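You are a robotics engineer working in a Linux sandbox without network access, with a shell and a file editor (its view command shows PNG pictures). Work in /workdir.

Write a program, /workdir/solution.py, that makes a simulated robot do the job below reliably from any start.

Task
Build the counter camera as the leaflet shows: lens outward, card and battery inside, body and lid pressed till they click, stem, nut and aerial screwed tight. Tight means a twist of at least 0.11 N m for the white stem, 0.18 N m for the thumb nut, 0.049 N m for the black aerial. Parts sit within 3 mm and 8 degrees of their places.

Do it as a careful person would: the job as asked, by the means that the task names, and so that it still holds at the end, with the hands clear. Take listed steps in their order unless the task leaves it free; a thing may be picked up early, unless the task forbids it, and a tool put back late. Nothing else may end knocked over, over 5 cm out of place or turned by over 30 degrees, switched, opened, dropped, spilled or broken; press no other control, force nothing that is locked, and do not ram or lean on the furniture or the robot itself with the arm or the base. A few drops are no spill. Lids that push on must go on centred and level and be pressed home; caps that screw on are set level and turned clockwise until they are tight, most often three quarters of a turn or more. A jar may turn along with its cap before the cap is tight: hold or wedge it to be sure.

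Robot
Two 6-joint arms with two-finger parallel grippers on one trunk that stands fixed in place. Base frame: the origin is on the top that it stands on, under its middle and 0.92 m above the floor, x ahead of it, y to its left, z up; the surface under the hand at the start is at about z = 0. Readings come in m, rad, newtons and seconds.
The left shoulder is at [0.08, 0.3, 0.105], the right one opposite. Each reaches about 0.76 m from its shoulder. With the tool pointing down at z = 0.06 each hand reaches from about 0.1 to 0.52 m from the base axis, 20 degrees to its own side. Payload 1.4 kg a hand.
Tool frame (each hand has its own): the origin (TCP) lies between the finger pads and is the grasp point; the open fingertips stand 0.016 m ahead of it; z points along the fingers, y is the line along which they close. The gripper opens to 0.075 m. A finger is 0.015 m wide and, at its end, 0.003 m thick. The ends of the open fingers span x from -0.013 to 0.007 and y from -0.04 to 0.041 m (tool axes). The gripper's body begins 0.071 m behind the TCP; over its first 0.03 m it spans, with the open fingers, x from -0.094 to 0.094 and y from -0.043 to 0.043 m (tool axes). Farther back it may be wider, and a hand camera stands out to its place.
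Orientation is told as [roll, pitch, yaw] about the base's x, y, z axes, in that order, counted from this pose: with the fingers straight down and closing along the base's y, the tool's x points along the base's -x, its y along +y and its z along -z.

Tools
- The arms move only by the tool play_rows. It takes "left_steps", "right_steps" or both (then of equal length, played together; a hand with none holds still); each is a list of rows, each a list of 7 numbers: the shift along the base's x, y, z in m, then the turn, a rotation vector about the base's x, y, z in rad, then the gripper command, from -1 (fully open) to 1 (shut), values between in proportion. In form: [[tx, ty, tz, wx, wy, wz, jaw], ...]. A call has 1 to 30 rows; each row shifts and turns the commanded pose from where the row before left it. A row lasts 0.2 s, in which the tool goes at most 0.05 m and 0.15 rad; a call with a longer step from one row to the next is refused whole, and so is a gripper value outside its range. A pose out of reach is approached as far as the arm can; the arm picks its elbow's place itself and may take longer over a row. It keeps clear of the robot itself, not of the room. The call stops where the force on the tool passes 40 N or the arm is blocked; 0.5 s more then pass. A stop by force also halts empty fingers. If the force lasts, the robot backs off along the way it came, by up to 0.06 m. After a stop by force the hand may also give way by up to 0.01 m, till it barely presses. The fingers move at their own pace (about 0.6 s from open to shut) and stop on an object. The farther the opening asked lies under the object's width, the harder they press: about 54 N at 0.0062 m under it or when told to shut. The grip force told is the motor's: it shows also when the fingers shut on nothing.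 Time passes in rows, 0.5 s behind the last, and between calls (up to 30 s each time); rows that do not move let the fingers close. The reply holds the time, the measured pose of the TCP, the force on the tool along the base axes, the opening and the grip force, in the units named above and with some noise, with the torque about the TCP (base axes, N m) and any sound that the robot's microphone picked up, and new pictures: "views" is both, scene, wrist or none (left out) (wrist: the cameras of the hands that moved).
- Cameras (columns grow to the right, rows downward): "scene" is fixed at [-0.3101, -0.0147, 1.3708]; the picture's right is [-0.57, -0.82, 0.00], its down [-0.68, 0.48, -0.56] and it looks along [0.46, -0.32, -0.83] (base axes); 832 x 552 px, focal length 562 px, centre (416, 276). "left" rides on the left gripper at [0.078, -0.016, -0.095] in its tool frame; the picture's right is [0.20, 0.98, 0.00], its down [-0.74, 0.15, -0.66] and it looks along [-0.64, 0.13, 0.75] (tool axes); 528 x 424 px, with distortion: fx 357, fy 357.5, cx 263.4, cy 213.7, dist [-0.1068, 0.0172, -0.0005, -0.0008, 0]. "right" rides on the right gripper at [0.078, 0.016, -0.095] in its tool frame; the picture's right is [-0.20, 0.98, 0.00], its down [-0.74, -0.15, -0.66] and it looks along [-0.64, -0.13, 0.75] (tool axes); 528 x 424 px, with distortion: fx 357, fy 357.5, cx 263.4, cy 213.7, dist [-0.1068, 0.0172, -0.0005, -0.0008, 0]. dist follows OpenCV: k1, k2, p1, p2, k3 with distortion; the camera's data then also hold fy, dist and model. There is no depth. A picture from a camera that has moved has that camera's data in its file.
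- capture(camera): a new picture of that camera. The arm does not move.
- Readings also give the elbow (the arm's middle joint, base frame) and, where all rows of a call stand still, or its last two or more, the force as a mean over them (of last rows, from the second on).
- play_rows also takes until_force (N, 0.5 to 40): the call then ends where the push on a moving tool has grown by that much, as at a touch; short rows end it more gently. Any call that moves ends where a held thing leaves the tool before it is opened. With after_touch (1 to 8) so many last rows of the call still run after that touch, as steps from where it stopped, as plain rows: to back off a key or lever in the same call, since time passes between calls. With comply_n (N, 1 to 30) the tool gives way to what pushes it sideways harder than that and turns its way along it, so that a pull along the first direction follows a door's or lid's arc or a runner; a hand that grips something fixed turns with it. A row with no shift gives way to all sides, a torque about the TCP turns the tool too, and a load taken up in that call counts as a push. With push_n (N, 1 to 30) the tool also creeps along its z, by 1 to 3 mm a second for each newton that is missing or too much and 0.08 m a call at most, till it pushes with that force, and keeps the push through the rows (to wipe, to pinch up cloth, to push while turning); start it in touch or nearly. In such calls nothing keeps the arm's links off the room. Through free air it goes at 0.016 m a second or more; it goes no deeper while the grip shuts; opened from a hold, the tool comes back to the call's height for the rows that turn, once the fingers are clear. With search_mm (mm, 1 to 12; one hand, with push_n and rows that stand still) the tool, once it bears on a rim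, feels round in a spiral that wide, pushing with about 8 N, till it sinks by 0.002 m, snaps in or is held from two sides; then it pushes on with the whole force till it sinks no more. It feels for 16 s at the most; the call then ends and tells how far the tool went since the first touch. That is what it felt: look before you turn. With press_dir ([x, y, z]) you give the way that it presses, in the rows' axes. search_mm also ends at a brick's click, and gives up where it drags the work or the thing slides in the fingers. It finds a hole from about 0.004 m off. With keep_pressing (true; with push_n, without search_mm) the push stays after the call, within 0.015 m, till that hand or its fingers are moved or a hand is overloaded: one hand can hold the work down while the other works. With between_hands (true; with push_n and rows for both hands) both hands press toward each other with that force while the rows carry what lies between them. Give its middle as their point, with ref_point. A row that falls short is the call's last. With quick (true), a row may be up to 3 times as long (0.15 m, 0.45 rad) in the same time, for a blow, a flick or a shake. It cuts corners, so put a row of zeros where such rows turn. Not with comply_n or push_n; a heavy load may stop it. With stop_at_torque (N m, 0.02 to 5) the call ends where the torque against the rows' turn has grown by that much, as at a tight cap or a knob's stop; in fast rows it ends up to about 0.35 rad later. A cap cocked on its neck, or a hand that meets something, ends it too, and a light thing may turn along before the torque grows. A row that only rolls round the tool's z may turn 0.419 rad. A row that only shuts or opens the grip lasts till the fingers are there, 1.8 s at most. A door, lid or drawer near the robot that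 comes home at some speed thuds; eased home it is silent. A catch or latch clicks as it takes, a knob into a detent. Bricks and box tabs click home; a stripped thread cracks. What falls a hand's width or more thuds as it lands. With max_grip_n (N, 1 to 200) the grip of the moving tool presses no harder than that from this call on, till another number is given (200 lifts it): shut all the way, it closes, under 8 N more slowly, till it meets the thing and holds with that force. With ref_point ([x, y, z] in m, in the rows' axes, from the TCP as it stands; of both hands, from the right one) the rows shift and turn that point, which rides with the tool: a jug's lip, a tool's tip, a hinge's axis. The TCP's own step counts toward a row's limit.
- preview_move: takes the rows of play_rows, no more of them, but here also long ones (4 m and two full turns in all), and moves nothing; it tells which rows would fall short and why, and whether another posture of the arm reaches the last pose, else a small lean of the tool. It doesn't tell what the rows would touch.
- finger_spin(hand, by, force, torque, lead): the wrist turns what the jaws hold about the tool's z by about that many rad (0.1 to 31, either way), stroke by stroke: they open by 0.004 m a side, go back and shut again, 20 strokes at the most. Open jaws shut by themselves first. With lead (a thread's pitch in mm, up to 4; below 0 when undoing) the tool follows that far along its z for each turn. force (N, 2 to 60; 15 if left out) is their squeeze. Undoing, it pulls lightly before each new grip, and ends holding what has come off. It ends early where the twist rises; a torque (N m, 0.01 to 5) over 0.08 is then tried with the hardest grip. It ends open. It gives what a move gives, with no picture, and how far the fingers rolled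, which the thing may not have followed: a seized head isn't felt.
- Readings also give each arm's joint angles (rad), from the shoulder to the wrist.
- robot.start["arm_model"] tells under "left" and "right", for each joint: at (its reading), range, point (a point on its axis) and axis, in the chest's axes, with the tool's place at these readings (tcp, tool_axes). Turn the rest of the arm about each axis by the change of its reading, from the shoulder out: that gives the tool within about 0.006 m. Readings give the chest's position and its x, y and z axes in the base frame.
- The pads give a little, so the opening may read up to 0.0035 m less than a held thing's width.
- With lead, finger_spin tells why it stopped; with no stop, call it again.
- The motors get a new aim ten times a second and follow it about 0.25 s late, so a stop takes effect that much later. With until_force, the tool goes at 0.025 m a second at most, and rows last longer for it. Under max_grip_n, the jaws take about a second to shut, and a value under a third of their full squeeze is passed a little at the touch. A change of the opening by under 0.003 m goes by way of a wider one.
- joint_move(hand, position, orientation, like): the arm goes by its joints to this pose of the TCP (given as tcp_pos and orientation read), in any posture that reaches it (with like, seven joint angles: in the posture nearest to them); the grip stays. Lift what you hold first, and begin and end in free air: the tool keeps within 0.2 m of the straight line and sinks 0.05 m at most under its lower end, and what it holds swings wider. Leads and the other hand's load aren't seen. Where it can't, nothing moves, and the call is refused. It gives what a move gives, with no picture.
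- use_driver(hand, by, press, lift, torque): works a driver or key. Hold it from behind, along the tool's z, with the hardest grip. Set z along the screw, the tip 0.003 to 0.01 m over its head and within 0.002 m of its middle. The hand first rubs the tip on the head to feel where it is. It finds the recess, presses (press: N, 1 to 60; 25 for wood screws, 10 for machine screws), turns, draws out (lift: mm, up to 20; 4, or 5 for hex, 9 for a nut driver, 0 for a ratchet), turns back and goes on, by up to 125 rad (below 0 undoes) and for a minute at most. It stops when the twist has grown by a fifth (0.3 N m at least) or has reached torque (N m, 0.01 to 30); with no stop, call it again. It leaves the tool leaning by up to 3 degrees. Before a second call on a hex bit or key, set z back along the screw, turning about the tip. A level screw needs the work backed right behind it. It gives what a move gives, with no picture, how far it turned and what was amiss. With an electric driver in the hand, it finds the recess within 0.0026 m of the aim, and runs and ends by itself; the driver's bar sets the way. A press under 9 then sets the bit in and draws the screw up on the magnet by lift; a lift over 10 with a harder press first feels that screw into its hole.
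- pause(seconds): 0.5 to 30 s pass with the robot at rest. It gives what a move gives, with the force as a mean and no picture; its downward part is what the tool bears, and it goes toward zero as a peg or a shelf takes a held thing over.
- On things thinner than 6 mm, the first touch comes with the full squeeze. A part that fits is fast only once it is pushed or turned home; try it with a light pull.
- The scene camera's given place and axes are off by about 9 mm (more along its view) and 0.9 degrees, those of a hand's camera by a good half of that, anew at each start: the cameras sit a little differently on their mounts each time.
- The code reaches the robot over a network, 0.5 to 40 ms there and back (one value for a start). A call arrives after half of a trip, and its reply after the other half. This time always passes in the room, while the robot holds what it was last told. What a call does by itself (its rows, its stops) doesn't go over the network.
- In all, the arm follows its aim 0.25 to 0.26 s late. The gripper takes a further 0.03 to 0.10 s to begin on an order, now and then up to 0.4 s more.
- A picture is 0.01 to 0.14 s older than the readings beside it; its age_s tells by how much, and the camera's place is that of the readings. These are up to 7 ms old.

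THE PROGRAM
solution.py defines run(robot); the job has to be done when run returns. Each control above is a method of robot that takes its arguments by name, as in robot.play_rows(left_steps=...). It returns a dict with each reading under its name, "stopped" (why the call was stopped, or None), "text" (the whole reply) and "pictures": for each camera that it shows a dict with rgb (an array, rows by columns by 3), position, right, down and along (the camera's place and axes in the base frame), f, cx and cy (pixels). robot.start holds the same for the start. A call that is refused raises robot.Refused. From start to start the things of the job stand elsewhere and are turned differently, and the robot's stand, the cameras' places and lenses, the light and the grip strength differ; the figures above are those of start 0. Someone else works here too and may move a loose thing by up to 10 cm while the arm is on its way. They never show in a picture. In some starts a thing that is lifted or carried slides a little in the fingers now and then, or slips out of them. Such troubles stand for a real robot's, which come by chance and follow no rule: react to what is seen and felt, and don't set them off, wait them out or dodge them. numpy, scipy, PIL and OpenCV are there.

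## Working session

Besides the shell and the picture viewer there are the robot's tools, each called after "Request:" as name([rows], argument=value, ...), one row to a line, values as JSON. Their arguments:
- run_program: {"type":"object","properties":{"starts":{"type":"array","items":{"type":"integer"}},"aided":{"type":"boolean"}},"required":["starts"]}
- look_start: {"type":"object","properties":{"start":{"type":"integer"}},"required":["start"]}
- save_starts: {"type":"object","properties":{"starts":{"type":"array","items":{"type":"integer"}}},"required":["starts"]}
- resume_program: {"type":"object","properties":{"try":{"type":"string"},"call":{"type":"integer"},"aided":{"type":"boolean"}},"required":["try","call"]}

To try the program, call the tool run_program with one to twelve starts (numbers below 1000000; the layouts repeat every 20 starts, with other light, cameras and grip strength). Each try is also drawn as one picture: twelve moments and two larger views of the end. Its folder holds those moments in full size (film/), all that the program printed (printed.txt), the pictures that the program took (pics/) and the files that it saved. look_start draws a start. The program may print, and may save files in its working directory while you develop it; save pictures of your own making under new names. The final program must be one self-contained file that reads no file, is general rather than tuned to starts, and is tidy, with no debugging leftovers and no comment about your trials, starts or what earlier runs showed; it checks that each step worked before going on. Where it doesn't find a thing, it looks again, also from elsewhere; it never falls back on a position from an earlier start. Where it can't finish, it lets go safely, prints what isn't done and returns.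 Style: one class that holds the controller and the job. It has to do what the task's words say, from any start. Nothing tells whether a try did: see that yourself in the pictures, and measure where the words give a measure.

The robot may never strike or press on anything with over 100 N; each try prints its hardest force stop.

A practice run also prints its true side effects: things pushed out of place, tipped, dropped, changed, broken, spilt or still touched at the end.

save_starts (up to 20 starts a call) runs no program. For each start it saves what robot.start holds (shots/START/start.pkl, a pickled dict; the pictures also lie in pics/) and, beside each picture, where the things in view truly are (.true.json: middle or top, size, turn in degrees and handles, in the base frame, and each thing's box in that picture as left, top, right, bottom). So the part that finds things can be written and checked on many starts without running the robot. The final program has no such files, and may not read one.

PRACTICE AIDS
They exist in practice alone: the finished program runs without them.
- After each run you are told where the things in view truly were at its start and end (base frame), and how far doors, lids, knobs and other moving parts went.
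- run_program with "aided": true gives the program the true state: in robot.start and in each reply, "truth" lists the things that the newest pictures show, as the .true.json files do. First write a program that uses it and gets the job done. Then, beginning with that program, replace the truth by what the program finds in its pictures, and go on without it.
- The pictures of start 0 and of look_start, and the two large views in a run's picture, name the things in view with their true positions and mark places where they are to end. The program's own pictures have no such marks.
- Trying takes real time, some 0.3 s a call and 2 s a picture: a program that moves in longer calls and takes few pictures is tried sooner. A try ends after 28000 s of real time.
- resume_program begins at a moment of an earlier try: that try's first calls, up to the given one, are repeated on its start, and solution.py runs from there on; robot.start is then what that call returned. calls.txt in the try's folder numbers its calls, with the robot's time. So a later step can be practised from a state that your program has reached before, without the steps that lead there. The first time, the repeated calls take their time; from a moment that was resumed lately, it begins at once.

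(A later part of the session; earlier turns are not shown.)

Request:
run_program(starts=[55,57,58,59,60,63,72,101], aided=true)

```text
start 55: the program ran to its end; ended at 1591 s after 960 calls; force stops 0; side effects: none; picture: runs/031_start55/film.png
truly, at the start (base frame, m): round black foot middle [0.228, 0.002, 0.017], turned 177.0 degrees; grey arm middle [0.258, 0.329, 0.02], turned -128.0 degrees; orange battery middle [0.281, 0.115, 0.029], turned 95.0 degrees; white stem middle [0.413, 0.246, 0.059], turned -107.0 degrees; thumb nut middle [0.136, 0.104, 0.008], turned 138.0 degrees; white camera body middle [0.423, -0.133, 0.036], turned -169.0 degrees; grey lid middle [0.069, -0.133, 0.012], turned -55.0 degrees; black aerial middle [0.395, 0.189, 0.052], turned -107.0 degrees; blue parts board middle [0.323, 0.243, 0.01], turned -107.0 degrees; green tray middle [0.477, -0.337, 0.008], turned -90.0 degrees; small green bag middle [0.248, -0.42, 0.049], its own corners [[0.144, -0.338, 0.049], [0.134, -0.488, 0.049], [0.334, -0.501, 0.048], [0.344, -0.351, 0.048]], 100% lying open; small red bag middle [0.246, -0.417, 0.045], its own corners [[0.137, -0.342, 0.044], [0.136, -0.492, 0.045], [0.336, -0.492, 0.044], [0.337, -0.342, 0.044]], 100% lying open; small blue bag middle [0.244, -0.418, 0.037], its own corners [[0.135, -0.344, 0.037], [0.135, -0.494, 0.036], [0.335, -0.493, 0.036], [0.335, -0.343, 0.036]], 100% lying open; small red bag middle [0.243, -0.415, 0.033], its own corners [[0.128, -0.349, 0.032], [0.139, -0.498, 0.032], [0.339, -0.483, 0.032], [0.327, -0.334, 0.032]], 100% lying open; small blue bag middle [0.246, -0.43, 0.047], its own corners [[0.14, -0.35, 0.047], [0.133, -0.5, 0.047], [0.333, -0.509, 0.046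], [0.34, -0.359, 0.046]], 100% lying open; small red bag middle [0.244, -0.431, 0.051], its own corners [[0.14, -0.348, 0.051], [0.129, -0.497, 0.051], [0.329, -0.512, 0.05], [0.339, -0.362, 0.051]], 100% lying open
truly, at the end (base frame, m): round black foot middle [0.228, 0.002, 0.017], turned 177.0 degrees; grey arm middle [0.265, 0.026, 0.104], turned 122.0 degrees; white stem middle [0.228, 0.002, 0.073], turned -155.0 degrees; thumb nut middle [0.228, 0.002, 0.119], turned -171.0 degrees; white camera body middle [0.292, 0.043, 0.139], turned 123.0 degrees; grey lid middle [0.299, 0.048, 0.177], turned -57.0 degrees; black aerial middle [0.267, 0.027, 0.209], turned -77.0 degrees; small green bag middle [0.248, -0.42, 0.049], its own corners [[0.144, -0.338, 0.049], [0.134, -0.488, 0.049], [0.334, -0.501, 0.048], [0.344, -0.351, 0.048]], 100% lying open; small red bag middle [0.244, -0.431, 0.051], its own corners [[0.14, -0.348, 0.051], [0.129, -0.497, 0.051], [0.329, -0.512, 0.05], [0.339, -0.362, 0.051]], 100% lying open; small red bag middle [0.246, -0.417, 0.045], its own corners [[0.137, -0.342, 0.044], [0.136, -0.492, 0.045], [0.336, -0.492, 0.044], [0.337, -0.342, 0.044]], 100% lying open; small blue bag middle [0.246, -0.43, 0.047], its own corners [[0.14, -0.35, 0.047], [0.133, -0.5, 0.047], [0.333, -0.509, 0.046], [0.34, -0.359, 0.046]], 100% lying open; small red bag middle [0.247, -0.419, 0.041], its own corners [[0.137, -0.344, 0.041], [0.138, -0.494, 0.041], [0.338, -0.494, 0.04], [0.337, -0.344, 0.04]], 100% lying open; small green bag middle [0.246, -0.43, 0.043], its own corners [[0.13, -0.365, 0.043], [0.143, -0.514, 0.042], [0.342, -0.498, 0.042], [0.33, -0.348, 0.042]], 100% lying open; small blue bag middle [0.244, -0.418, 0.037], its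 own corners [[0.135, -0.344, 0.037], [0.135, -0.494, 0.036], [0.335, -0.493, 0.036], [0.335, -0.343, 0.036]], 100% lying open; small blue bag middle [0.244, -0.431, 0.039], its own corners [[0.139, -0.349, 0.039], [0.13, -0.499, 0.038], [0.329, -0.512, 0.038], [0.339, -0.362, 0.038]], 100% lying open; small red bag middle [0.243, -0.415, 0.033], its own corners [[0.128, -0.349, 0.032], [0.139, -0.498, 0.032], [0.339, -0.483, 0.032], [0.327, -0.334, 0.032]], 100% lying open
truly, parts that move: stationery drawer slides from 0 (shut) to 250 (open) mm: 0 at the start, 0 to 0 on the way, 0 at the end; spares drawer slides from 0 (shut) to 250 (open) mm: 0 at the start, 0 to 0 on the way, 0 at the end
The camera is built.

start 57: the program ran to its end; ended at 1086 s after 749 calls; force stops 0; side effects: none; picture: runs/031_start57/film.png
truly, at the start (base frame, m): round black foot middle [0.249, 0.012, 0.017], turned 27.0 degrees; grey arm middle [0.324, 0.301, 0.023], turned -79.0 degrees; red memory card middle [0.276, -0.245, 0.024], turned -65.0 degrees; orange battery middle [0.304, -0.137, 0.029], turned -65.0 degrees; white stem middle [0.437, 0.232, 0.059], turned -114.0 degrees; thumb nut middle [0.43, -0.06, 0.008], turned 164.0 degrees; white camera body middle [0.453, -0.144, 0.036], turned -119.0 degrees; grey lid middle [0.432, 0.028, 0.012], turned -11.0 degrees; black aerial middle [0.413, 0.178, 0.052], turned -114.0 degrees; blue parts board middle [0.347, 0.239, 0.01], turned -114.0 degrees; blue parts block middle [0.3, -0.234, 0.01], turned -65.0 degrees; green tray middle [0.527, -0.387, 0.008], turned -90.0 degrees; small green bag middle [0.298, -0.47, 0.049], its own corners [[0.194, -0.388, 0.049], [0.184, -0.538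, 0.049], [0.384, -0.551, 0.048], [0.394, -0.401, 0.048]], 100% lying open; small red bag middle [0.296, -0.467, 0.045], its own corners [[0.187, -0.392, 0.044], [0.186, -0.542, 0.045], [0.386, -0.542, 0.044], [0.387, -0.392, 0.044]], 100% lying open; small red bag middle [0.297, -0.469, 0.041], its own corners [[0.187, -0.394, 0.041], [0.188, -0.544, 0.041], [0.388, -0.544, 0.04], [0.387, -0.394, 0.04]], 100% lying open; small blue bag middle [0.294, -0.468, 0.037], its own corners [[0.185, -0.394, 0.037], [0.185, -0.544, 0.036], [0.385, -0.543, 0.036], [0.385, -0.393, 0.036]], 100% lying open
truly, at the end (base frame, m): round black foot middle [0.249, 0.012, 0.017], turned 27.0 degrees; grey arm middle [0.259, 0.054, 0.104], turned 166.0 degrees; white stem middle [0.249, 0.012, 0.073], turned -112.0 degrees; thumb nut middle [0.249, 0.012, 0.119], turned -169.0 degrees; white camera body middle [0.267, 0.085, 0.139], turned 166.0 degrees; grey lid middle [0.269, 0.094, 0.178], turned -14.0 degrees; black aerial middle [0.26, 0.057, 0.209], turned -74.0 degrees; small green bag middle [0.298, -0.47, 0.049], its own corners [[0.194, -0.388, 0.049], [0.184, -0.538, 0.049], [0.384, -0.551, 0.048], [0.394, -0.401, 0.048]], 100% lying open; small red bag middle [0.296, -0.467, 0.045], its own corners [[0.187, -0.392, 0.044], [0.186, -0.542, 0.045], [0.386, -0.542, 0.044], [0.387, -0.392, 0.044]], 100% lying open; small red bag middle [0.294, -0.481, 0.051], its own corners [[0.19, -0.398, 0.051], [0.179, -0.547, 0.051], [0.379, -0.562, 0.05], [0.389, -0.412, 0.051]], 100% lying open; small blue bag middle [0.294, -0.468, 0.037], its own corners [[0.185, -0.394, 0.037], [0.185, -0.544, 0.036], [0.385, -0.543, 0.036], [0.385, -0.393, 0.036]], 100% lying open; small green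 bag middle [0.296, -0.48, 0.043], its own corners [[0.18, -0.415, 0.043], [0.193, -0.564, 0.042], [0.392, -0.548, 0.042], [0.38, -0.398, 0.042]], 100% lying open; small red bag middle [0.293, -0.465, 0.033], its own corners [[0.178, -0.399, 0.032], [0.189, -0.548, 0.032], [0.389, -0.533, 0.032], [0.377, -0.384, 0.032]], 100% lying open; blue parts block middle [0.299, -0.234, 0.01], turned -65.0 degrees; blue parts board middle [0.347, 0.239, 0.01], turned -114.0 degrees; green tray middle [0.527, -0.387, 0.008], turned -90.0 degrees
truly, parts that move: spares drawer slides from 0 (shut) to 250 (open) mm: 0 at the start, 0 to 0 on the way, 0 at the end; stationery drawer slides from 0 (shut) to 250 (open) mm: 0 at the start, 0 to 0 on the way, 0 at the end
The camera is built.

start 58: the program ran to its end; ended at 1037 s after 694 calls; force stops 0; side effects: none; picture: runs/031_start58/film.png
truly, at the start (base frame, m): round black foot middle [0.268, 0.063, 0.017], turned -101.0 degrees; grey arm middle [0.324, 0.352, 0.007], turned 69.0 degrees; red memory card middle [0.236, -0.105, 0.024], turned -102.0 degrees; orange battery middle [0.165, -0.11, 0.029], turned 60.0 degrees; white stem middle [0.376, 0.249, 0.059], turned -96.0 degrees; thumb nut middle [0.398, 0.002, 0.008], turned -18.0 degrees; white camera body middle [0.381, -0.101, 0.036], turned -17.0 degrees; grey lid middle [0.089, 0.136, 0.012], turned 48.0 degrees; black aerial middle [0.37, 0.19, 0.052], turned -96.0 degrees; green tray middle [0.477, -0.337, 0.008], turned -90.0 degrees; blue parts board middle [0.289, 0.228, 0.01], turned -96.0 degrees; small green bag middle [0.248, -0.42, 0.049], its own corners [[0.144, -0.338, 0.049], [0.134, -0.488, 0.049], [0.334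, -0.501, 0.048], [0.344, -0.351, 0.048]], 100% lying open; small red bag middle [0.246, -0.417, 0.045], its own corners [[0.137, -0.342, 0.044], [0.136, -0.492, 0.045], [0.336, -0.492, 0.044], [0.337, -0.342, 0.044]], 100% lying open; small blue bag middle [0.244, -0.418, 0.037], its own corners [[0.135, -0.344, 0.037], [0.135, -0.494, 0.036], [0.335, -0.493, 0.036], [0.335, -0.343, 0.036]], 100% lying open; small red bag middle [0.243, -0.415, 0.033], its own corners [[0.128, -0.349, 0.032], [0.139, -0.498, 0.032], [0.339, -0.483, 0.032], [0.327, -0.334, 0.032]], 100% lying open; small red bag middle [0.244, -0.431, 0.051], its own corners [[0.14, -0.348, 0.051], [0.129, -0.497, 0.051], [0.329, -0.512, 0.05], [0.339, -0.362, 0.051]], 100% lying open
truly, at the end (base frame, m): round black foot middle [0.268, 0.063, 0.017], turned -101.0 degrees; grey arm middle [0.294, 0.028, 0.104], turned 36.0 degrees; white stem middle [0.268, 0.063, 0.073], turned -86.0 degrees; thumb nut middle [0.268, 0.063, 0.119], turned 24.0 degrees; white camera body middle [0.313, 0.002, 0.139], turned 37.0 degrees; grey lid middle [0.319, -0.005, 0.177], turned 37.0 degrees; black aerial middle [0.296, 0.026, 0.209], turned -85.0 degrees; small green bag middle [0.248, -0.42, 0.049], its own corners [[0.144, -0.338, 0.049], [0.134, -0.488, 0.049], [0.334, -0.501, 0.048], [0.344, -0.351, 0.048]], 100% lying open; small red bag middle [0.244, -0.431, 0.051], its own corners [[0.14, -0.348, 0.051], [0.129, -0.497, 0.051], [0.329, -0.512, 0.05], [0.339, -0.362, 0.051]], 100% lying open; small red bag middle [0.246, -0.417, 0.045], its own corners [[0.137, -0.342, 0.044], [0.136, -0.492, 0.045], [0.336, -0.492, 0.044], [0.337, -0.342, 0.044]], 100% lying open; small green bag middle [0.246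, -0.43, 0.043], its own corners [[0.13, -0.365, 0.043], [0.143, -0.514, 0.042], [0.342, -0.498, 0.042], [0.33, -0.348, 0.042]], 100% lying open; small blue bag middle [0.244, -0.418, 0.037], its own corners [[0.135, -0.344, 0.037], [0.135, -0.494, 0.036], [0.335, -0.493, 0.036], [0.335, -0.343, 0.036]], 100% lying open; small blue bag middle [0.244, -0.431, 0.039], its own corners [[0.139, -0.349, 0.039], [0.13, -0.499, 0.038], [0.329, -0.512, 0.038], [0.339, -0.362, 0.038]], 100% lying open; small red bag middle [0.243, -0.415, 0.033], its own corners [[0.128, -0.349, 0.032], [0.139, -0.498, 0.032], [0.339, -0.483, 0.032], [0.327, -0.334, 0.032]], 100% lying open; blue parts board middle [0.288, 0.228, 0.01], turned -96.0 degrees; green tray middle [0.477, -0.337, 0.008], turned -90.0 degrees
truly, parts that move: spares drawer slides from 0 (shut) to 250 (open) mm: 0 at the start, 0 to 0 on the way, 0 at the end; stationery drawer slides from 0 (shut) to 250 (open) mm: 0 at the start, 0 to 0 on the way, 0 at the end
The camera is built.

start 59: the program ran to its end; ended at 1087 s after 718 calls; force stops 0; side effects: none; picture: runs/031_start59/film.png
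truly, at the start (base frame, m): round black foot middle [0.392, -0.012, 0.017], turned 78.0 degrees; grey arm middle [0.256, 0.34, 0.01], turned 62.0 degrees; orange battery middle [0.171, -0.199, 0.029], turned -98.0 degrees; white stem middle [0.437, 0.26, 0.059], turned -91.0 degrees; thumb nut middle [0.259, -0.01, 0.008], turned 46.0 degrees; white camera body middle [0.417, -0.191, 0.036], turned 100.0 degrees; grey lid middle [0.16, 0.09, 0.012], turned -102.0 degrees; black aerial middle [0.436, 0.2, 0.052], turned -91.0 degrees; blue parts board middle [0.352, 0.231, 0.01], turned -91.0 degrees; green tray middle [0.527, -0.387, 0.008], turned -90.0 degrees; small green bag middle [0.298, -0.47, 0.049], its own corners [[0.194, -0.388, 0.049], [0.184, -0.538, 0.049], [0.384, -0.551, 0.048], [0.394, -0.401, 0.048]], 100% lying open; small red bag middle [0.296, -0.467, 0.045], its own corners [[0.187, -0.392, 0.044], [0.186, -0.542, 0.045], [0.386, -0.542, 0.044], [0.387, -0.392, 0.044]], 100% lying open; small red bag middle [0.297, -0.469, 0.041], its own corners [[0.187, -0.394, 0.041], [0.188, -0.544, 0.041], [0.388, -0.544, 0.04], [0.387, -0.394, 0.04]], 100% lying open; small blue bag middle [0.294, -0.468, 0.037], its own corners [[0.185, -0.394, 0.037], [0.185, -0.544, 0.036], [0.385, -0.543, 0.036], [0.385, -0.393, 0.036]], 100% lying open; small red bag middle [0.293, -0.465, 0.033], its own corners [[0.178, -0.399, 0.032], [0.189, -0.548, 0.032], [0.389, -0.533, 0.032], [0.377, -0.384, 0.032]], 100% lying open; small red bag middle [0.294, -0.481, 0.051], its own corners [[0.19, -0.398, 0.051], [0.179, -0.547, 0.051], [0.379, -0.562, 0.05], [0.389, -0.412, 0.051]], 100% lying open
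truly, at the end (base frame, m): round black foot middle [0.392, -0.013, 0.017], turned 78.0 degrees; grey arm middle [0.416, 0.024, 0.104], turned 146.0 degrees; white stem middle [0.392, -0.012, 0.073], turned -68.0 degrees; thumb nut middle [0.392, -0.012, 0.119], turned -42.0 degrees; white camera body middle [0.434, 0.051, 0.139], turned 147.0 degrees; grey lid middle [0.439, 0.058, 0.178], turned -32.0 degrees; black aerial middle [0.418, 0.026, 0.209], turned -42.0 degrees; small green bag middle [0.298, -0.47, 0.049], its own corners [[0.194, -0.388, 0.049], [0.184, -0.538, 0.049], [0.384, -0.551, 0.048], [0.394, -0.401, 0.048]], 100% lying open; small red bag middle [0.296, -0.467, 0.045], its own corners [[0.187, -0.392, 0.044], [0.186, -0.542, 0.045], [0.386, -0.542, 0.044], [0.387, -0.392, 0.044]], 100% lying open; small red bag middle [0.294, -0.481, 0.051], its own corners [[0.19, -0.398, 0.051], [0.179, -0.547, 0.051], [0.379, -0.562, 0.05], [0.389, -0.412, 0.051]], 100% lying open; small green bag middle [0.296, -0.48, 0.043], its own corners [[0.18, -0.415, 0.043], [0.193, -0.564, 0.042], [0.392, -0.548, 0.042], [0.38, -0.398, 0.042]], 100% lying open; small blue bag middle [0.294, -0.468, 0.037], its own corners [[0.185, -0.394, 0.037], [0.185, -0.544, 0.036], [0.385, -0.543, 0.036], [0.385, -0.393, 0.036]], 100% lying open; small red bag middle [0.293, -0.465, 0.033], its own corners [[0.178, -0.399, 0.032], [0.189, -0.548, 0.032], [0.389, -0.533, 0.032], [0.377, -0.384, 0.032]], 100% lying open; small green bag middle [0.292, -0.478, 0.035], its own corners [[0.177, -0.411, 0.034], [0.189, -0.561, 0.034], [0.389, -0.545, 0.034], [0.377, -0.396, 0.034]], 100% lying open; blue parts board middle [0.352, 0.231, 0.01], turned -91.0 degrees; green tray middle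 [0.527, -0.387, 0.008], turned -90.0 degrees
truly, parts that move: spares drawer slides from 0 (shut) to 250 (open) mm: 0 at the start, 0 to 0 on the way, 0 at the end; stationery drawer slides from 0 (shut) to 250 (open) mm: 0 at the start, 0 to 0 on the way, 0 at the end
The camera is built.

start 60: the program ran to its end; ended at 9667 s after 3402 calls; force stops 0; side effects: none; picture: runs/031_start60/film.png
truly, at the start (base frame, m): round black foot middle [0.399, 0.032, 0.017], turned -63.0 degrees; grey arm middle [0.355, 0.307, 0.007], turned -98.0 degrees; red memory card middle [0.264, -0.184, 0.024], turned -98.0 degrees; orange battery middle [0.255, 0.074, 0.029], turned 33.0 degrees; white stem middle [0.438, 0.224, 0.059], turned -90.0 degrees; thumb nut middle [0.221, -0.046, 0.008], turned 156.0 degrees; white camera body middle [0.414, -0.125, 0.036], turned -98.0 degrees; grey lid middle [0.141, -0.076, 0.012], turned 108.0 degrees; black aerial middle [0.438, 0.164, 0.052], turned -90.0 degrees; blue parts board middle [0.353, 0.195, 0.01], turned -90.0 degrees; blue parts block middle [0.289, -0.188, 0.01], turned -98.0 degrees; green tray middle [0.527, -0.387, 0.008], turned -90.0 degrees; small green bag middle [0.298, -0.47, 0.049], its own corners [[0.194, -0.388, 0.049], [0.184, -0.538, 0.049], [0.384, -0.551, 0.048], [0.394, -0.401, 0.048]], 100% lying open; small red bag middle [0.296, -0.467, 0.045], its own corners [[0.187, -0.392, 0.044], [0.186, -0.542, 0.045], [0.386, -0.542, 0.044], [0.387, -0.392, 0.044]], 100% lying open; small red bag middle [0.297, -0.469, 0.041], its own corners [[0.187, -0.394, 0.041], [0.188, -0.544, 0.041], [0.388, -0.544, 0.04], [0.387, -0.394, 0.04]], 100% lying open; small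 blue bag middle [0.294, -0.468, 0.037], its own corners [[0.185, -0.394, 0.037], [0.185, -0.544, 0.036], [0.385, -0.543, 0.036], [0.385, -0.393, 0.036]], 100% lying open
truly, at the end (base frame, m): round black foot middle [0.385, 0.054, 0.017], turned -106.0 degrees; grey arm middle [0.392, 0.097, 0.104], turned 170.0 degrees; red memory card middle [0.273, -0.064, 0.019], turned 59.0 degrees; orange battery middle [0.272, -0.026, 0.028], turned -125.0 degrees; white stem middle [0.385, 0.054, 0.073], turned -117.0 degrees; thumb nut middle [0.385, 0.054, 0.119], turned 32.0 degrees; white camera body middle [0.295, -0.022, 0.028], turned 51.0 degrees; grey lid middle [0.148, -0.066, 0.012], turned -132.0 degrees; black aerial middle [0.438, 0.164, 0.052], turned -90.0 degrees; small green bag middle [0.298, -0.47, 0.049], its own corners [[0.194, -0.388, 0.049], [0.184, -0.538, 0.049], [0.384, -0.551, 0.048], [0.394, -0.401, 0.048]], 100% lying open; small red bag middle [0.296, -0.467, 0.045], its own corners [[0.187, -0.392, 0.044], [0.186, -0.542, 0.045], [0.386, -0.542, 0.044], [0.387, -0.392, 0.044]], 100% lying open; small red bag middle [0.294, -0.481, 0.051], its own corners [[0.19, -0.398, 0.051], [0.179, -0.547, 0.051], [0.379, -0.562, 0.05], [0.389, -0.412, 0.051]], 100% lying open; small blue bag middle [0.296, -0.48, 0.047], its own corners [[0.19, -0.4, 0.047], [0.183, -0.55, 0.047], [0.383, -0.559, 0.046], [0.39, -0.409, 0.046]], 100% lying open; small red bag middle [0.297, -0.469, 0.041], its own corners [[0.187, -0.394, 0.041], [0.188, -0.544, 0.041], [0.388, -0.544, 0.04], [0.387, -0.394, 0.04]], 100% lying open; small blue bag middle [0.294, -0.468, 0.037], its own corners [[0.185, -0.394, 0.037], [0.185, -0.544, 0.036], [0.385, -0.543, 0.036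], [0.385, -0.393, 0.036]], 100% lying open; small green bag middle [0.296, -0.48, 0.043], its own corners [[0.18, -0.415, 0.043], [0.193, -0.564, 0.042], [0.392, -0.548, 0.042], [0.38, -0.398, 0.042]], 100% lying open
truly, parts that move: stationery drawer slides from 0 (shut) to 250 (open) mm: 0 at the start, 0 to 0 on the way, 0 at the end; spares drawer slides from 0 (shut) to 250 (open) mm: 0 at the start, 0 to 0 on the way, 0 at the end
Giving up: too many setbacks. Not done: lid, aerial

start 63: the program ran to its end; ended at 1131 s after 853 calls; force stops 0; side effects: none; picture: runs/031_start63/film.png
truly, at the start (base frame, m): round black foot middle [0.169, -0.007, 0.017], turned 91.0 degrees; grey arm middle [0.409, -0.025, 0.007], turned 89.0 degrees; orange battery middle [0.484, -0.176, 0.029], turned 105.0 degrees; white stem middle [0.404, 0.21, 0.059], turned -90.0 degrees; thumb nut middle [0.295, 0.295, 0.008], turned -108.0 degrees; white camera body middle [0.41, -0.151, 0.036], turned 65.0 degrees; grey lid middle [0.469, 0.049, 0.012], turned -166.0 degrees; black aerial middle [0.405, 0.15, 0.052], turned -90.0 degrees; blue parts board middle [0.32, 0.18, 0.01], turned -90.0 degrees; green tray middle [0.527, -0.387, 0.008], turned -90.0 degrees; small green bag middle [0.298, -0.47, 0.049], its own corners [[0.194, -0.388, 0.049], [0.184, -0.538, 0.049], [0.384, -0.551, 0.048], [0.394, -0.401, 0.048]], 100% lying open; small red bag middle [0.296, -0.467, 0.045], its own corners [[0.187, -0.392, 0.044], [0.186, -0.542, 0.045], [0.386, -0.542, 0.044], [0.387, -0.392, 0.044]], 100% lying open; small red bag middle [0.297, -0.469, 0.041], its own corners [[0.187, -0.394, 0.041], [0.188, -0.544, 0.041], [0.388, -0.544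, 0.04], [0.387, -0.394, 0.04]], 100% lying open; small blue bag middle [0.294, -0.468, 0.037], its own corners [[0.185, -0.394, 0.037], [0.185, -0.544, 0.036], [0.385, -0.543, 0.036], [0.385, -0.393, 0.036]], 100% lying open; small red bag middle [0.293, -0.465, 0.033], its own corners [[0.178, -0.399, 0.032], [0.189, -0.548, 0.032], [0.389, -0.533, 0.032], [0.377, -0.384, 0.032]], 100% lying open; small red bag middle [0.294, -0.481, 0.051], its own corners [[0.19, -0.398, 0.051], [0.179, -0.547, 0.051], [0.379, -0.562, 0.05], [0.389, -0.412, 0.051]], 100% lying open
truly, at the end (base frame, m): round black foot middle [0.169, -0.007, 0.017], turned 91.0 degrees; grey arm middle [0.201, 0.023, 0.104], turned 132.0 degrees; white stem middle [0.169, -0.007, 0.073], turned -179.0 degrees; thumb nut middle [0.169, -0.007, 0.119], turned 83.0 degrees; white camera body middle [0.225, 0.044, 0.139], turned 132.0 degrees; grey lid middle [0.232, 0.05, 0.178], turned 132.0 degrees; black aerial middle [0.204, 0.024, 0.209], turned -109.0 degrees; small green bag middle [0.298, -0.47, 0.049], its own corners [[0.194, -0.388, 0.049], [0.184, -0.538, 0.049], [0.384, -0.551, 0.048], [0.394, -0.401, 0.048]], 100% lying open; small red bag middle [0.296, -0.467, 0.045], its own corners [[0.187, -0.392, 0.044], [0.186, -0.542, 0.045], [0.386, -0.542, 0.044], [0.387, -0.392, 0.044]], 100% lying open; small red bag middle [0.294, -0.481, 0.051], its own corners [[0.19, -0.398, 0.051], [0.179, -0.547, 0.051], [0.379, -0.562, 0.05], [0.389, -0.412, 0.051]], 100% lying open; small blue bag middle [0.296, -0.48, 0.047], its own corners [[0.19, -0.4, 0.047], [0.183, -0.55, 0.047], [0.383, -0.559, 0.046], [0.39, -0.409, 0.046]], 100% lying open; small red bag middle [0.297, -0.469, 0.041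], its own corners [[0.187, -0.394, 0.041], [0.188, -0.544, 0.041], [0.388, -0.544, 0.04], [0.387, -0.394, 0.04]], 100% lying open; small blue bag middle [0.294, -0.468, 0.037], its own corners [[0.185, -0.394, 0.037], [0.185, -0.544, 0.036], [0.385, -0.543, 0.036], [0.385, -0.393, 0.036]], 100% lying open; small green bag middle [0.296, -0.48, 0.043], its own corners [[0.18, -0.415, 0.043], [0.193, -0.564, 0.042], [0.392, -0.548, 0.042], [0.38, -0.398, 0.042]], 100% lying open; small red bag middle [0.293, -0.465, 0.033], its own corners [[0.178, -0.399, 0.032], [0.189, -0.548, 0.032], [0.389, -0.533, 0.032], [0.377, -0.384, 0.032]], 100% lying open; small blue bag middle [0.294, -0.481, 0.039], its own corners [[0.189, -0.399, 0.039], [0.18, -0.549, 0.038], [0.379, -0.562, 0.038], [0.389, -0.412, 0.038]], 100% lying open
truly, parts that move: spares drawer slides from 0 (shut) to 250 (open) mm: 0 at the start, 0 to 0 on the way, 0 at the end; stationery drawer slides from 0 (shut) to 250 (open) mm: 0 at the start, 0 to 0 on the way, 0 at the end
The camera is built.

start 72: the program ran to its end; ended at 1088 s after 755 calls; force stops 0; side effects: none; picture: runs/031_start72/film.png
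truly, at the start (base frame, m): round black foot middle [0.33, 0.012, 0.017], turned -70.0 degrees; grey arm middle [0.361, 0.221, 0.015], turned 174.0 degrees; red memory card middle [0.158, -0.07, 0.024], turned -90.0 degrees; orange battery middle [0.185, -0.161, 0.029], turned -10.0 degrees; white stem middle [0.46, 0.243, 0.059], turned -87.0 degrees; thumb nut middle [0.217, 0.156, 0.008], turned -98.0 degrees; white camera body middle [0.471, -0.118, 0.036], turned 97.0 degrees; grey lid middle [0.151, 0.081, 0.012], turned 180.0 degrees; black aerial middle [0.463, 0.183, 0.052], turned -87.0 degrees; blue parts board middle [0.376, 0.209, 0.01], turned -87.0 degrees; green tray middle [0.527, -0.387, 0.008], turned -90.0 degrees; small green bag middle [0.298, -0.47, 0.049], its own corners [[0.194, -0.388, 0.049], [0.184, -0.538, 0.049], [0.384, -0.551, 0.048], [0.394, -0.401, 0.048]], 100% lying open; small red bag middle [0.296, -0.467, 0.045], its own corners [[0.187, -0.392, 0.044], [0.186, -0.542, 0.045], [0.386, -0.542, 0.044], [0.387, -0.392, 0.044]], 100% lying open; small red bag middle [0.297, -0.469, 0.041], its own corners [[0.187, -0.394, 0.041], [0.188, -0.544, 0.041], [0.388, -0.544, 0.04], [0.387, -0.394, 0.04]], 100% lying open; small blue bag middle [0.294, -0.468, 0.037], its own corners [[0.185, -0.394, 0.037], [0.185, -0.544, 0.036], [0.385, -0.543, 0.036], [0.385, -0.393, 0.036]], 100% lying open; small red bag middle [0.293, -0.465, 0.033], its own corners [[0.178, -0.399, 0.032], [0.189, -0.548, 0.032], [0.389, -0.533, 0.032], [0.377, -0.384, 0.032]], 100% lying open
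truly, at the end (base frame, m): round black foot middle [0.33, 0.012, 0.017], turned -70.0 degrees; grey arm middle [0.357, -0.023, 0.104], turned 37.0 degrees; white stem middle [0.33, 0.012, 0.073], turned -71.0 degrees; thumb nut middle [0.33, 0.012, 0.119], turned -161.0 degrees; white camera body middle [0.377, -0.048, 0.139], turned 38.0 degrees; grey lid middle [0.382, -0.055, 0.177], turned -142.0 degrees; black aerial middle [0.359, -0.025, 0.209], turned -50.0 degrees; small green bag middle [0.298, -0.47, 0.049], its own corners [[0.194, -0.388, 0.049], [0.184, -0.538, 0.049], [0.384, -0.551, 0.048], [0.394, -0.401, 0.048]], 100% lying open; small red bag middle [0.296, -0.467, 0.045], its own corners [[0.187, -0.392, 0.044], [0.186, -0.542, 0.045], [0.386, -0.542, 0.044], [0.387, -0.392, 0.044]], 100% lying open; small red bag middle [0.294, -0.481, 0.051], its own corners [[0.19, -0.398, 0.051], [0.179, -0.547, 0.051], [0.379, -0.562, 0.05], [0.389, -0.412, 0.051]], 100% lying open; small blue bag middle [0.296, -0.48, 0.047], its own corners [[0.19, -0.4, 0.047], [0.183, -0.55, 0.047], [0.383, -0.559, 0.046], [0.39, -0.409, 0.046]], 100% lying open; small red bag middle [0.297, -0.469, 0.041], its own corners [[0.187, -0.394, 0.041], [0.188, -0.544, 0.041], [0.388, -0.544, 0.04], [0.387, -0.394, 0.04]], 100% lying open; small blue bag middle [0.294, -0.468, 0.037], its own corners [[0.185, -0.394, 0.037], [0.185, -0.544, 0.036], [0.385, -0.543, 0.036], [0.385, -0.393, 0.036]], 100% lying open; small green bag middle [0.296, -0.48, 0.043], its own corners [[0.18, -0.415, 0.043], [0.193, -0.564, 0.042], [0.392, -0.548, 0.042], [0.38, -0.398, 0.042]], 100% lying open; small red bag middle [0.293, -0.465, 0.033], its own corners [[0.178, -0.399, 0.032], [0.189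, -0.548, 0.032], [0.389, -0.533, 0.032], [0.377, -0.384, 0.032]], 100% lying open; small blue bag middle [0.294, -0.481, 0.039], its own corners [[0.189, -0.399, 0.039], [0.18, -0.549, 0.038], [0.379, -0.562, 0.038], [0.389, -0.412, 0.038]], 100% lying open
truly, parts that move: stationery drawer slides from 0 (shut) to 250 (open) mm: 0 at the start, 0 to 0 on the way, 0 at the end; spares drawer slides from 0 (shut) to 250 (open) mm: 0 at the start, 0 to 0 on the way, 0 at the end
The camera is built.

start 101: the program ran to its end; ended at 1224 s after 763 calls; force stops 0; side effects: none; picture: runs/031_start101/film.png
truly, at the start (base frame, m): round black foot middle [0.35, 0.02, 0.017], turned -90.0 degrees; grey arm middle [0.22, 0.256, 0.015], turned 95.0 degrees; red memory card middle [0.251, -0.184, 0.024], turned -56.0 degrees; orange battery middle [0.461, -0.004, 0.029], turned 64.0 degrees; white stem middle [0.45, 0.261, 0.059], turned -93.0 degrees; thumb nut middle [0.232, -0.072, 0.008], turned 66.0 degrees; white camera body middle [0.443, -0.161, 0.036], turned -115.0 degrees; grey lid middle [0.112, -0.016, 0.012], turned 112.0 degrees; black aerial middle [0.446, 0.202, 0.052], turned -93.0 degrees; blue parts board middle [0.363, 0.236, 0.01], turned -93.0 degrees; green tray middle [0.527, -0.387, 0.008], turned -90.0 degrees; blue parts block middle [0.272, -0.169, 0.01], turned -56.0 degrees; small green bag middle [0.298, -0.47, 0.049], its own corners [[0.194, -0.388, 0.049], [0.184, -0.538, 0.049], [0.384, -0.551, 0.048], [0.394, -0.401, 0.048]], 100% lying open; small red bag middle [0.296, -0.467, 0.045], its own corners [[0.187, -0.392, 0.044], [0.186, -0.542, 0.045], [0.386, -0.542, 0.044], [0.387, -0.392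, 0.044]], 100% lying open; small red bag middle [0.297, -0.469, 0.041], its own corners [[0.187, -0.394, 0.041], [0.188, -0.544, 0.041], [0.388, -0.544, 0.04], [0.387, -0.394, 0.04]], 100% lying open; small blue bag middle [0.294, -0.468, 0.037], its own corners [[0.185, -0.394, 0.037], [0.185, -0.544, 0.036], [0.385, -0.543, 0.036], [0.385, -0.393, 0.036]], 100% lying open
truly, at the end (base frame, m): round black foot middle [0.35, 0.02, 0.017], turned -90.0 degrees; grey arm middle [0.307, 0.032, 0.104], turned -107.0 degrees; white stem middle [0.35, 0.02, 0.073], turned -93.0 degrees; thumb nut middle [0.35, 0.02, 0.119], turned -53.0 degrees; white camera body middle [0.277, 0.041, 0.139], turned -106.0 degrees; grey lid middle [0.268, 0.044, 0.178], turned 74.0 degrees; black aerial middle [0.305, 0.033, 0.209], turned -53.0 degrees; small green bag middle [0.298, -0.47, 0.049], its own corners [[0.194, -0.388, 0.049], [0.184, -0.538, 0.049], [0.384, -0.551, 0.048], [0.394, -0.401, 0.048]], 100% lying open; small red bag middle [0.296, -0.467, 0.045], its own corners [[0.187, -0.392, 0.044], [0.186, -0.542, 0.045], [0.386, -0.542, 0.044], [0.387, -0.392, 0.044]], 100% lying open; small red bag middle [0.294, -0.481, 0.051], its own corners [[0.19, -0.398, 0.051], [0.179, -0.547, 0.051], [0.379, -0.562, 0.05], [0.389, -0.412, 0.051]], 100% lying open; small blue bag middle [0.296, -0.48, 0.047], its own corners [[0.19, -0.4, 0.047], [0.183, -0.55, 0.047], [0.383, -0.559, 0.046], [0.39, -0.409, 0.046]], 100% lying open; small red bag middle [0.297, -0.469, 0.041], its own corners [[0.187, -0.394, 0.041], [0.188, -0.544, 0.041], [0.388, -0.544, 0.04], [0.387, -0.394, 0.04]], 100% lying open; small blue bag middle [0.294, -0.468, 0.037], its own corners [[0.185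, -0.394, 0.037], [0.185, -0.544, 0.036], [0.385, -0.543, 0.036], [0.385, -0.393, 0.036]], 100% lying open; small green bag middle [0.296, -0.48, 0.043], its own corners [[0.18, -0.415, 0.043], [0.193, -0.564, 0.042], [0.392, -0.548, 0.042], [0.38, -0.398, 0.042]], 100% lying open; small red bag middle [0.293, -0.465, 0.033], its own corners [[0.178, -0.399, 0.032], [0.189, -0.548, 0.032], [0.389, -0.533, 0.032], [0.377, -0.384, 0.032]], 100% lying open; small blue bag middle [0.294, -0.481, 0.039], its own corners [[0.189, -0.399, 0.039], [0.18, -0.549, 0.038], [0.379, -0.562, 0.038], [0.389, -0.412, 0.038]], 100% lying open
truly, parts that move: spares drawer slides from 0 (shut) to 250 (open) mm: 0 at the start, 0 to 0 on the way, 0 at the end; stationery drawer slides from 0 (shut) to 250 (open) mm: 0 at the start, 0 to 0 on the way, 0 at the end
The camera is built.
```

```bash
cd /workdir; ls; cat rep.sh; cat lg.sh; wc -l src/*.py sol.py
```

```text
__pycache__
ba.py
ba2.py
cmp.py
col.py
common.py
det.py
det2.py
dev.py
devx.py
drop.py
drop2.py
exp.py
fake.py
fing.pkl
fing.py
fit_0.pkl
fit_12.pkl
fit_16.pkl
fit_23.pkl
fit_8.pkl
fit_9.pkl
kc.py
kin.py
kj.py
leaf.py
lg.sh
mk.sh
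mkv.py
mock.py
models.py
mont.py
p1.py
p2.py
patch1.py
patch2.py
pics
plan.py
rect.py
rep.sh
replay.py
rp.py
runs
shots
show.py
sol.py
sol_old4.py
sol_old5.py
sol_old6.py
soldev.py
solution.py
src
src_old1
src_old2
src_old3
src_old4
src_old5
src_old6
src_old7
start0
state.pkl
sv.py
t1.py
t2.py
t3.py
t4.py
t5.py
t6.py
tab.py
tk.py
v
vis.py
why.py
zoom.py
#!/bin/sh
# short digest of runs: rep.sh NNN
for d in runs/$1*; do echo "== $d: $(grep -c ADOPT $d/log.txt) adopt; $(grep snapshot $d/log.txt | grep -v back | awk '{printf "%s@%s ",$3,$5}') $(grep snapshot $d/log.txt | tail -1 | awk '{print $6,$7}')"; grep -A1 "PRINT\|Error" $d/log.txt | grep -v "^--\|^#" | sed 's/PRINT Setback: //; s/=== snapshot back[0-9]* call/@/; s/ t[0-9]* cpu[0-9]*//' | tr '\n' ' ' | cut -c1-700; echo; grep HEARD $d/log.txt | sed "s/HEARD //; s/[][']//g" | tr '\n' ';'; echo; done
#!/bin/sh
# lg.sh RUN FROM TO [grep -v pattern]
awk -v a=$2 -v b=$3 '/^#/{n=substr($1,2)+0} n>=a&&n<=b' runs/$1/log.txt | grep -v "${4:-^===}" | sed "s/ play / /; s/  */ /g; s/\[ /[/g; s/'max_grip_n'/mg/; s/'until_force'/uf/; s/'stop_at_torque'/st/; s/the torque grew by the amount asked; cm/TQ/; s/ t[0-9]* / /; s/\.\([] ]\)/\1/g" | cut -c1-${W:-150}
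   513 src/a_geometry.py
   451 src/b_belief.py
   265 src/b_find.py
   361 src/c_motion.py
   200 src/d_plan.py
   533 src/e_job.py
  2323 sol.py
  4646 total
```

```bash
cd /workdir; ./rep.sh 031 2>&1 | cut -c1-200 | head -250
```

```text
== runs/031_start101: 13 adopt; stem@51 arm@167 nut@219 body@409 card@451 battery@478 lid@512 aerial@568 secure@758  t1212 cpu208
PRINT The camera is built. 

443 snap 1;565 snap 2;601 pop 1;756 snap 2;
== runs/031_start55: 13 adopt; stem@236 arm@403 nut@447 body@644 card@683 battery@724 lid@772 aerial@822 secure@956  t1583 cpu348
the nut was not where it had been seen @ 453 the right arm found no free way @ 787 PRINT The camera is built. 

675 snap 1;733 pop 0;770 snap 1;820 snap 2;849 pop 1;951 snap 2;
== runs/031_start57: 12 adopt; stem@28 arm@169 nut@203 body@416 card@473 battery@505 lid@566 aerial@613 secure@745  t1074 cpu156
the fingers missed the nut @ 376 PRINT The camera is built. 

468 snap 1;610 snap 2;643 pop 1;743 snap 2;
== runs/031_start58: 17 adopt; stem@26 arm@151 nut@176 body@369 card@406 battery@440 lid@481 aerial@547 secure@690  t1030 cpu165
the left arm found no free way @ 491 the left arm found no free way @ 491 PRINT The camera is built. 

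401 snap 1;545 snap 2;577 pop 1;687 snap 2;
== runs/031_start59: 12 adopt; stem@59 arm@181 nut@228 body@420 card@462 battery@495 lid@536 aerial@572 secure@714  t1078 cpu164
PRINT The camera is built. 

454 snap 1;569 snap 2;601 pop 1;712 snap 2;
== runs/031_start60: 203 adopt; stem@116 arm@237 nut@276 body@450 card@489 battery@541 lid@578  t9646 cpu5604
the lid did not latch @ 726 the lid was not where it had been seen @ 774 the body was not where it had been seen @ 780 the lid was not where it had been seen @ 786 the lid was not where it had been se

484 snap 1;620 pop 0;636 snap 1;638 pop 0;648 snap 1;664 pop 0;669 snap 1;684 pop 0;692 snap 1;711 pop 0;721 snap 1;738 pop 0;767 thud 0;1846 thud 0;2065 pop 0;
== runs/031_start63: 12 adopt; stem@22 arm@242 nut@277 body@482 card@540 battery@576 lid@626 aerial@674 secure@848  t1118 cpu176
PRINT The camera is built. 

515 snap 1;521 pop 0;532 snap 1;671 snap 2;731 pop 1;845 snap 2;
== runs/031_start72: 12 adopt; stem@42 arm@162 nut@200 body@423 card@480 battery@510 lid@546 aerial@601 secure@751  t1079 cpu156
PRINT The camera is built. 

475 snap 1;588 snap, pop 1;598 snap 2;626 pop 1;749 snap 2;
```

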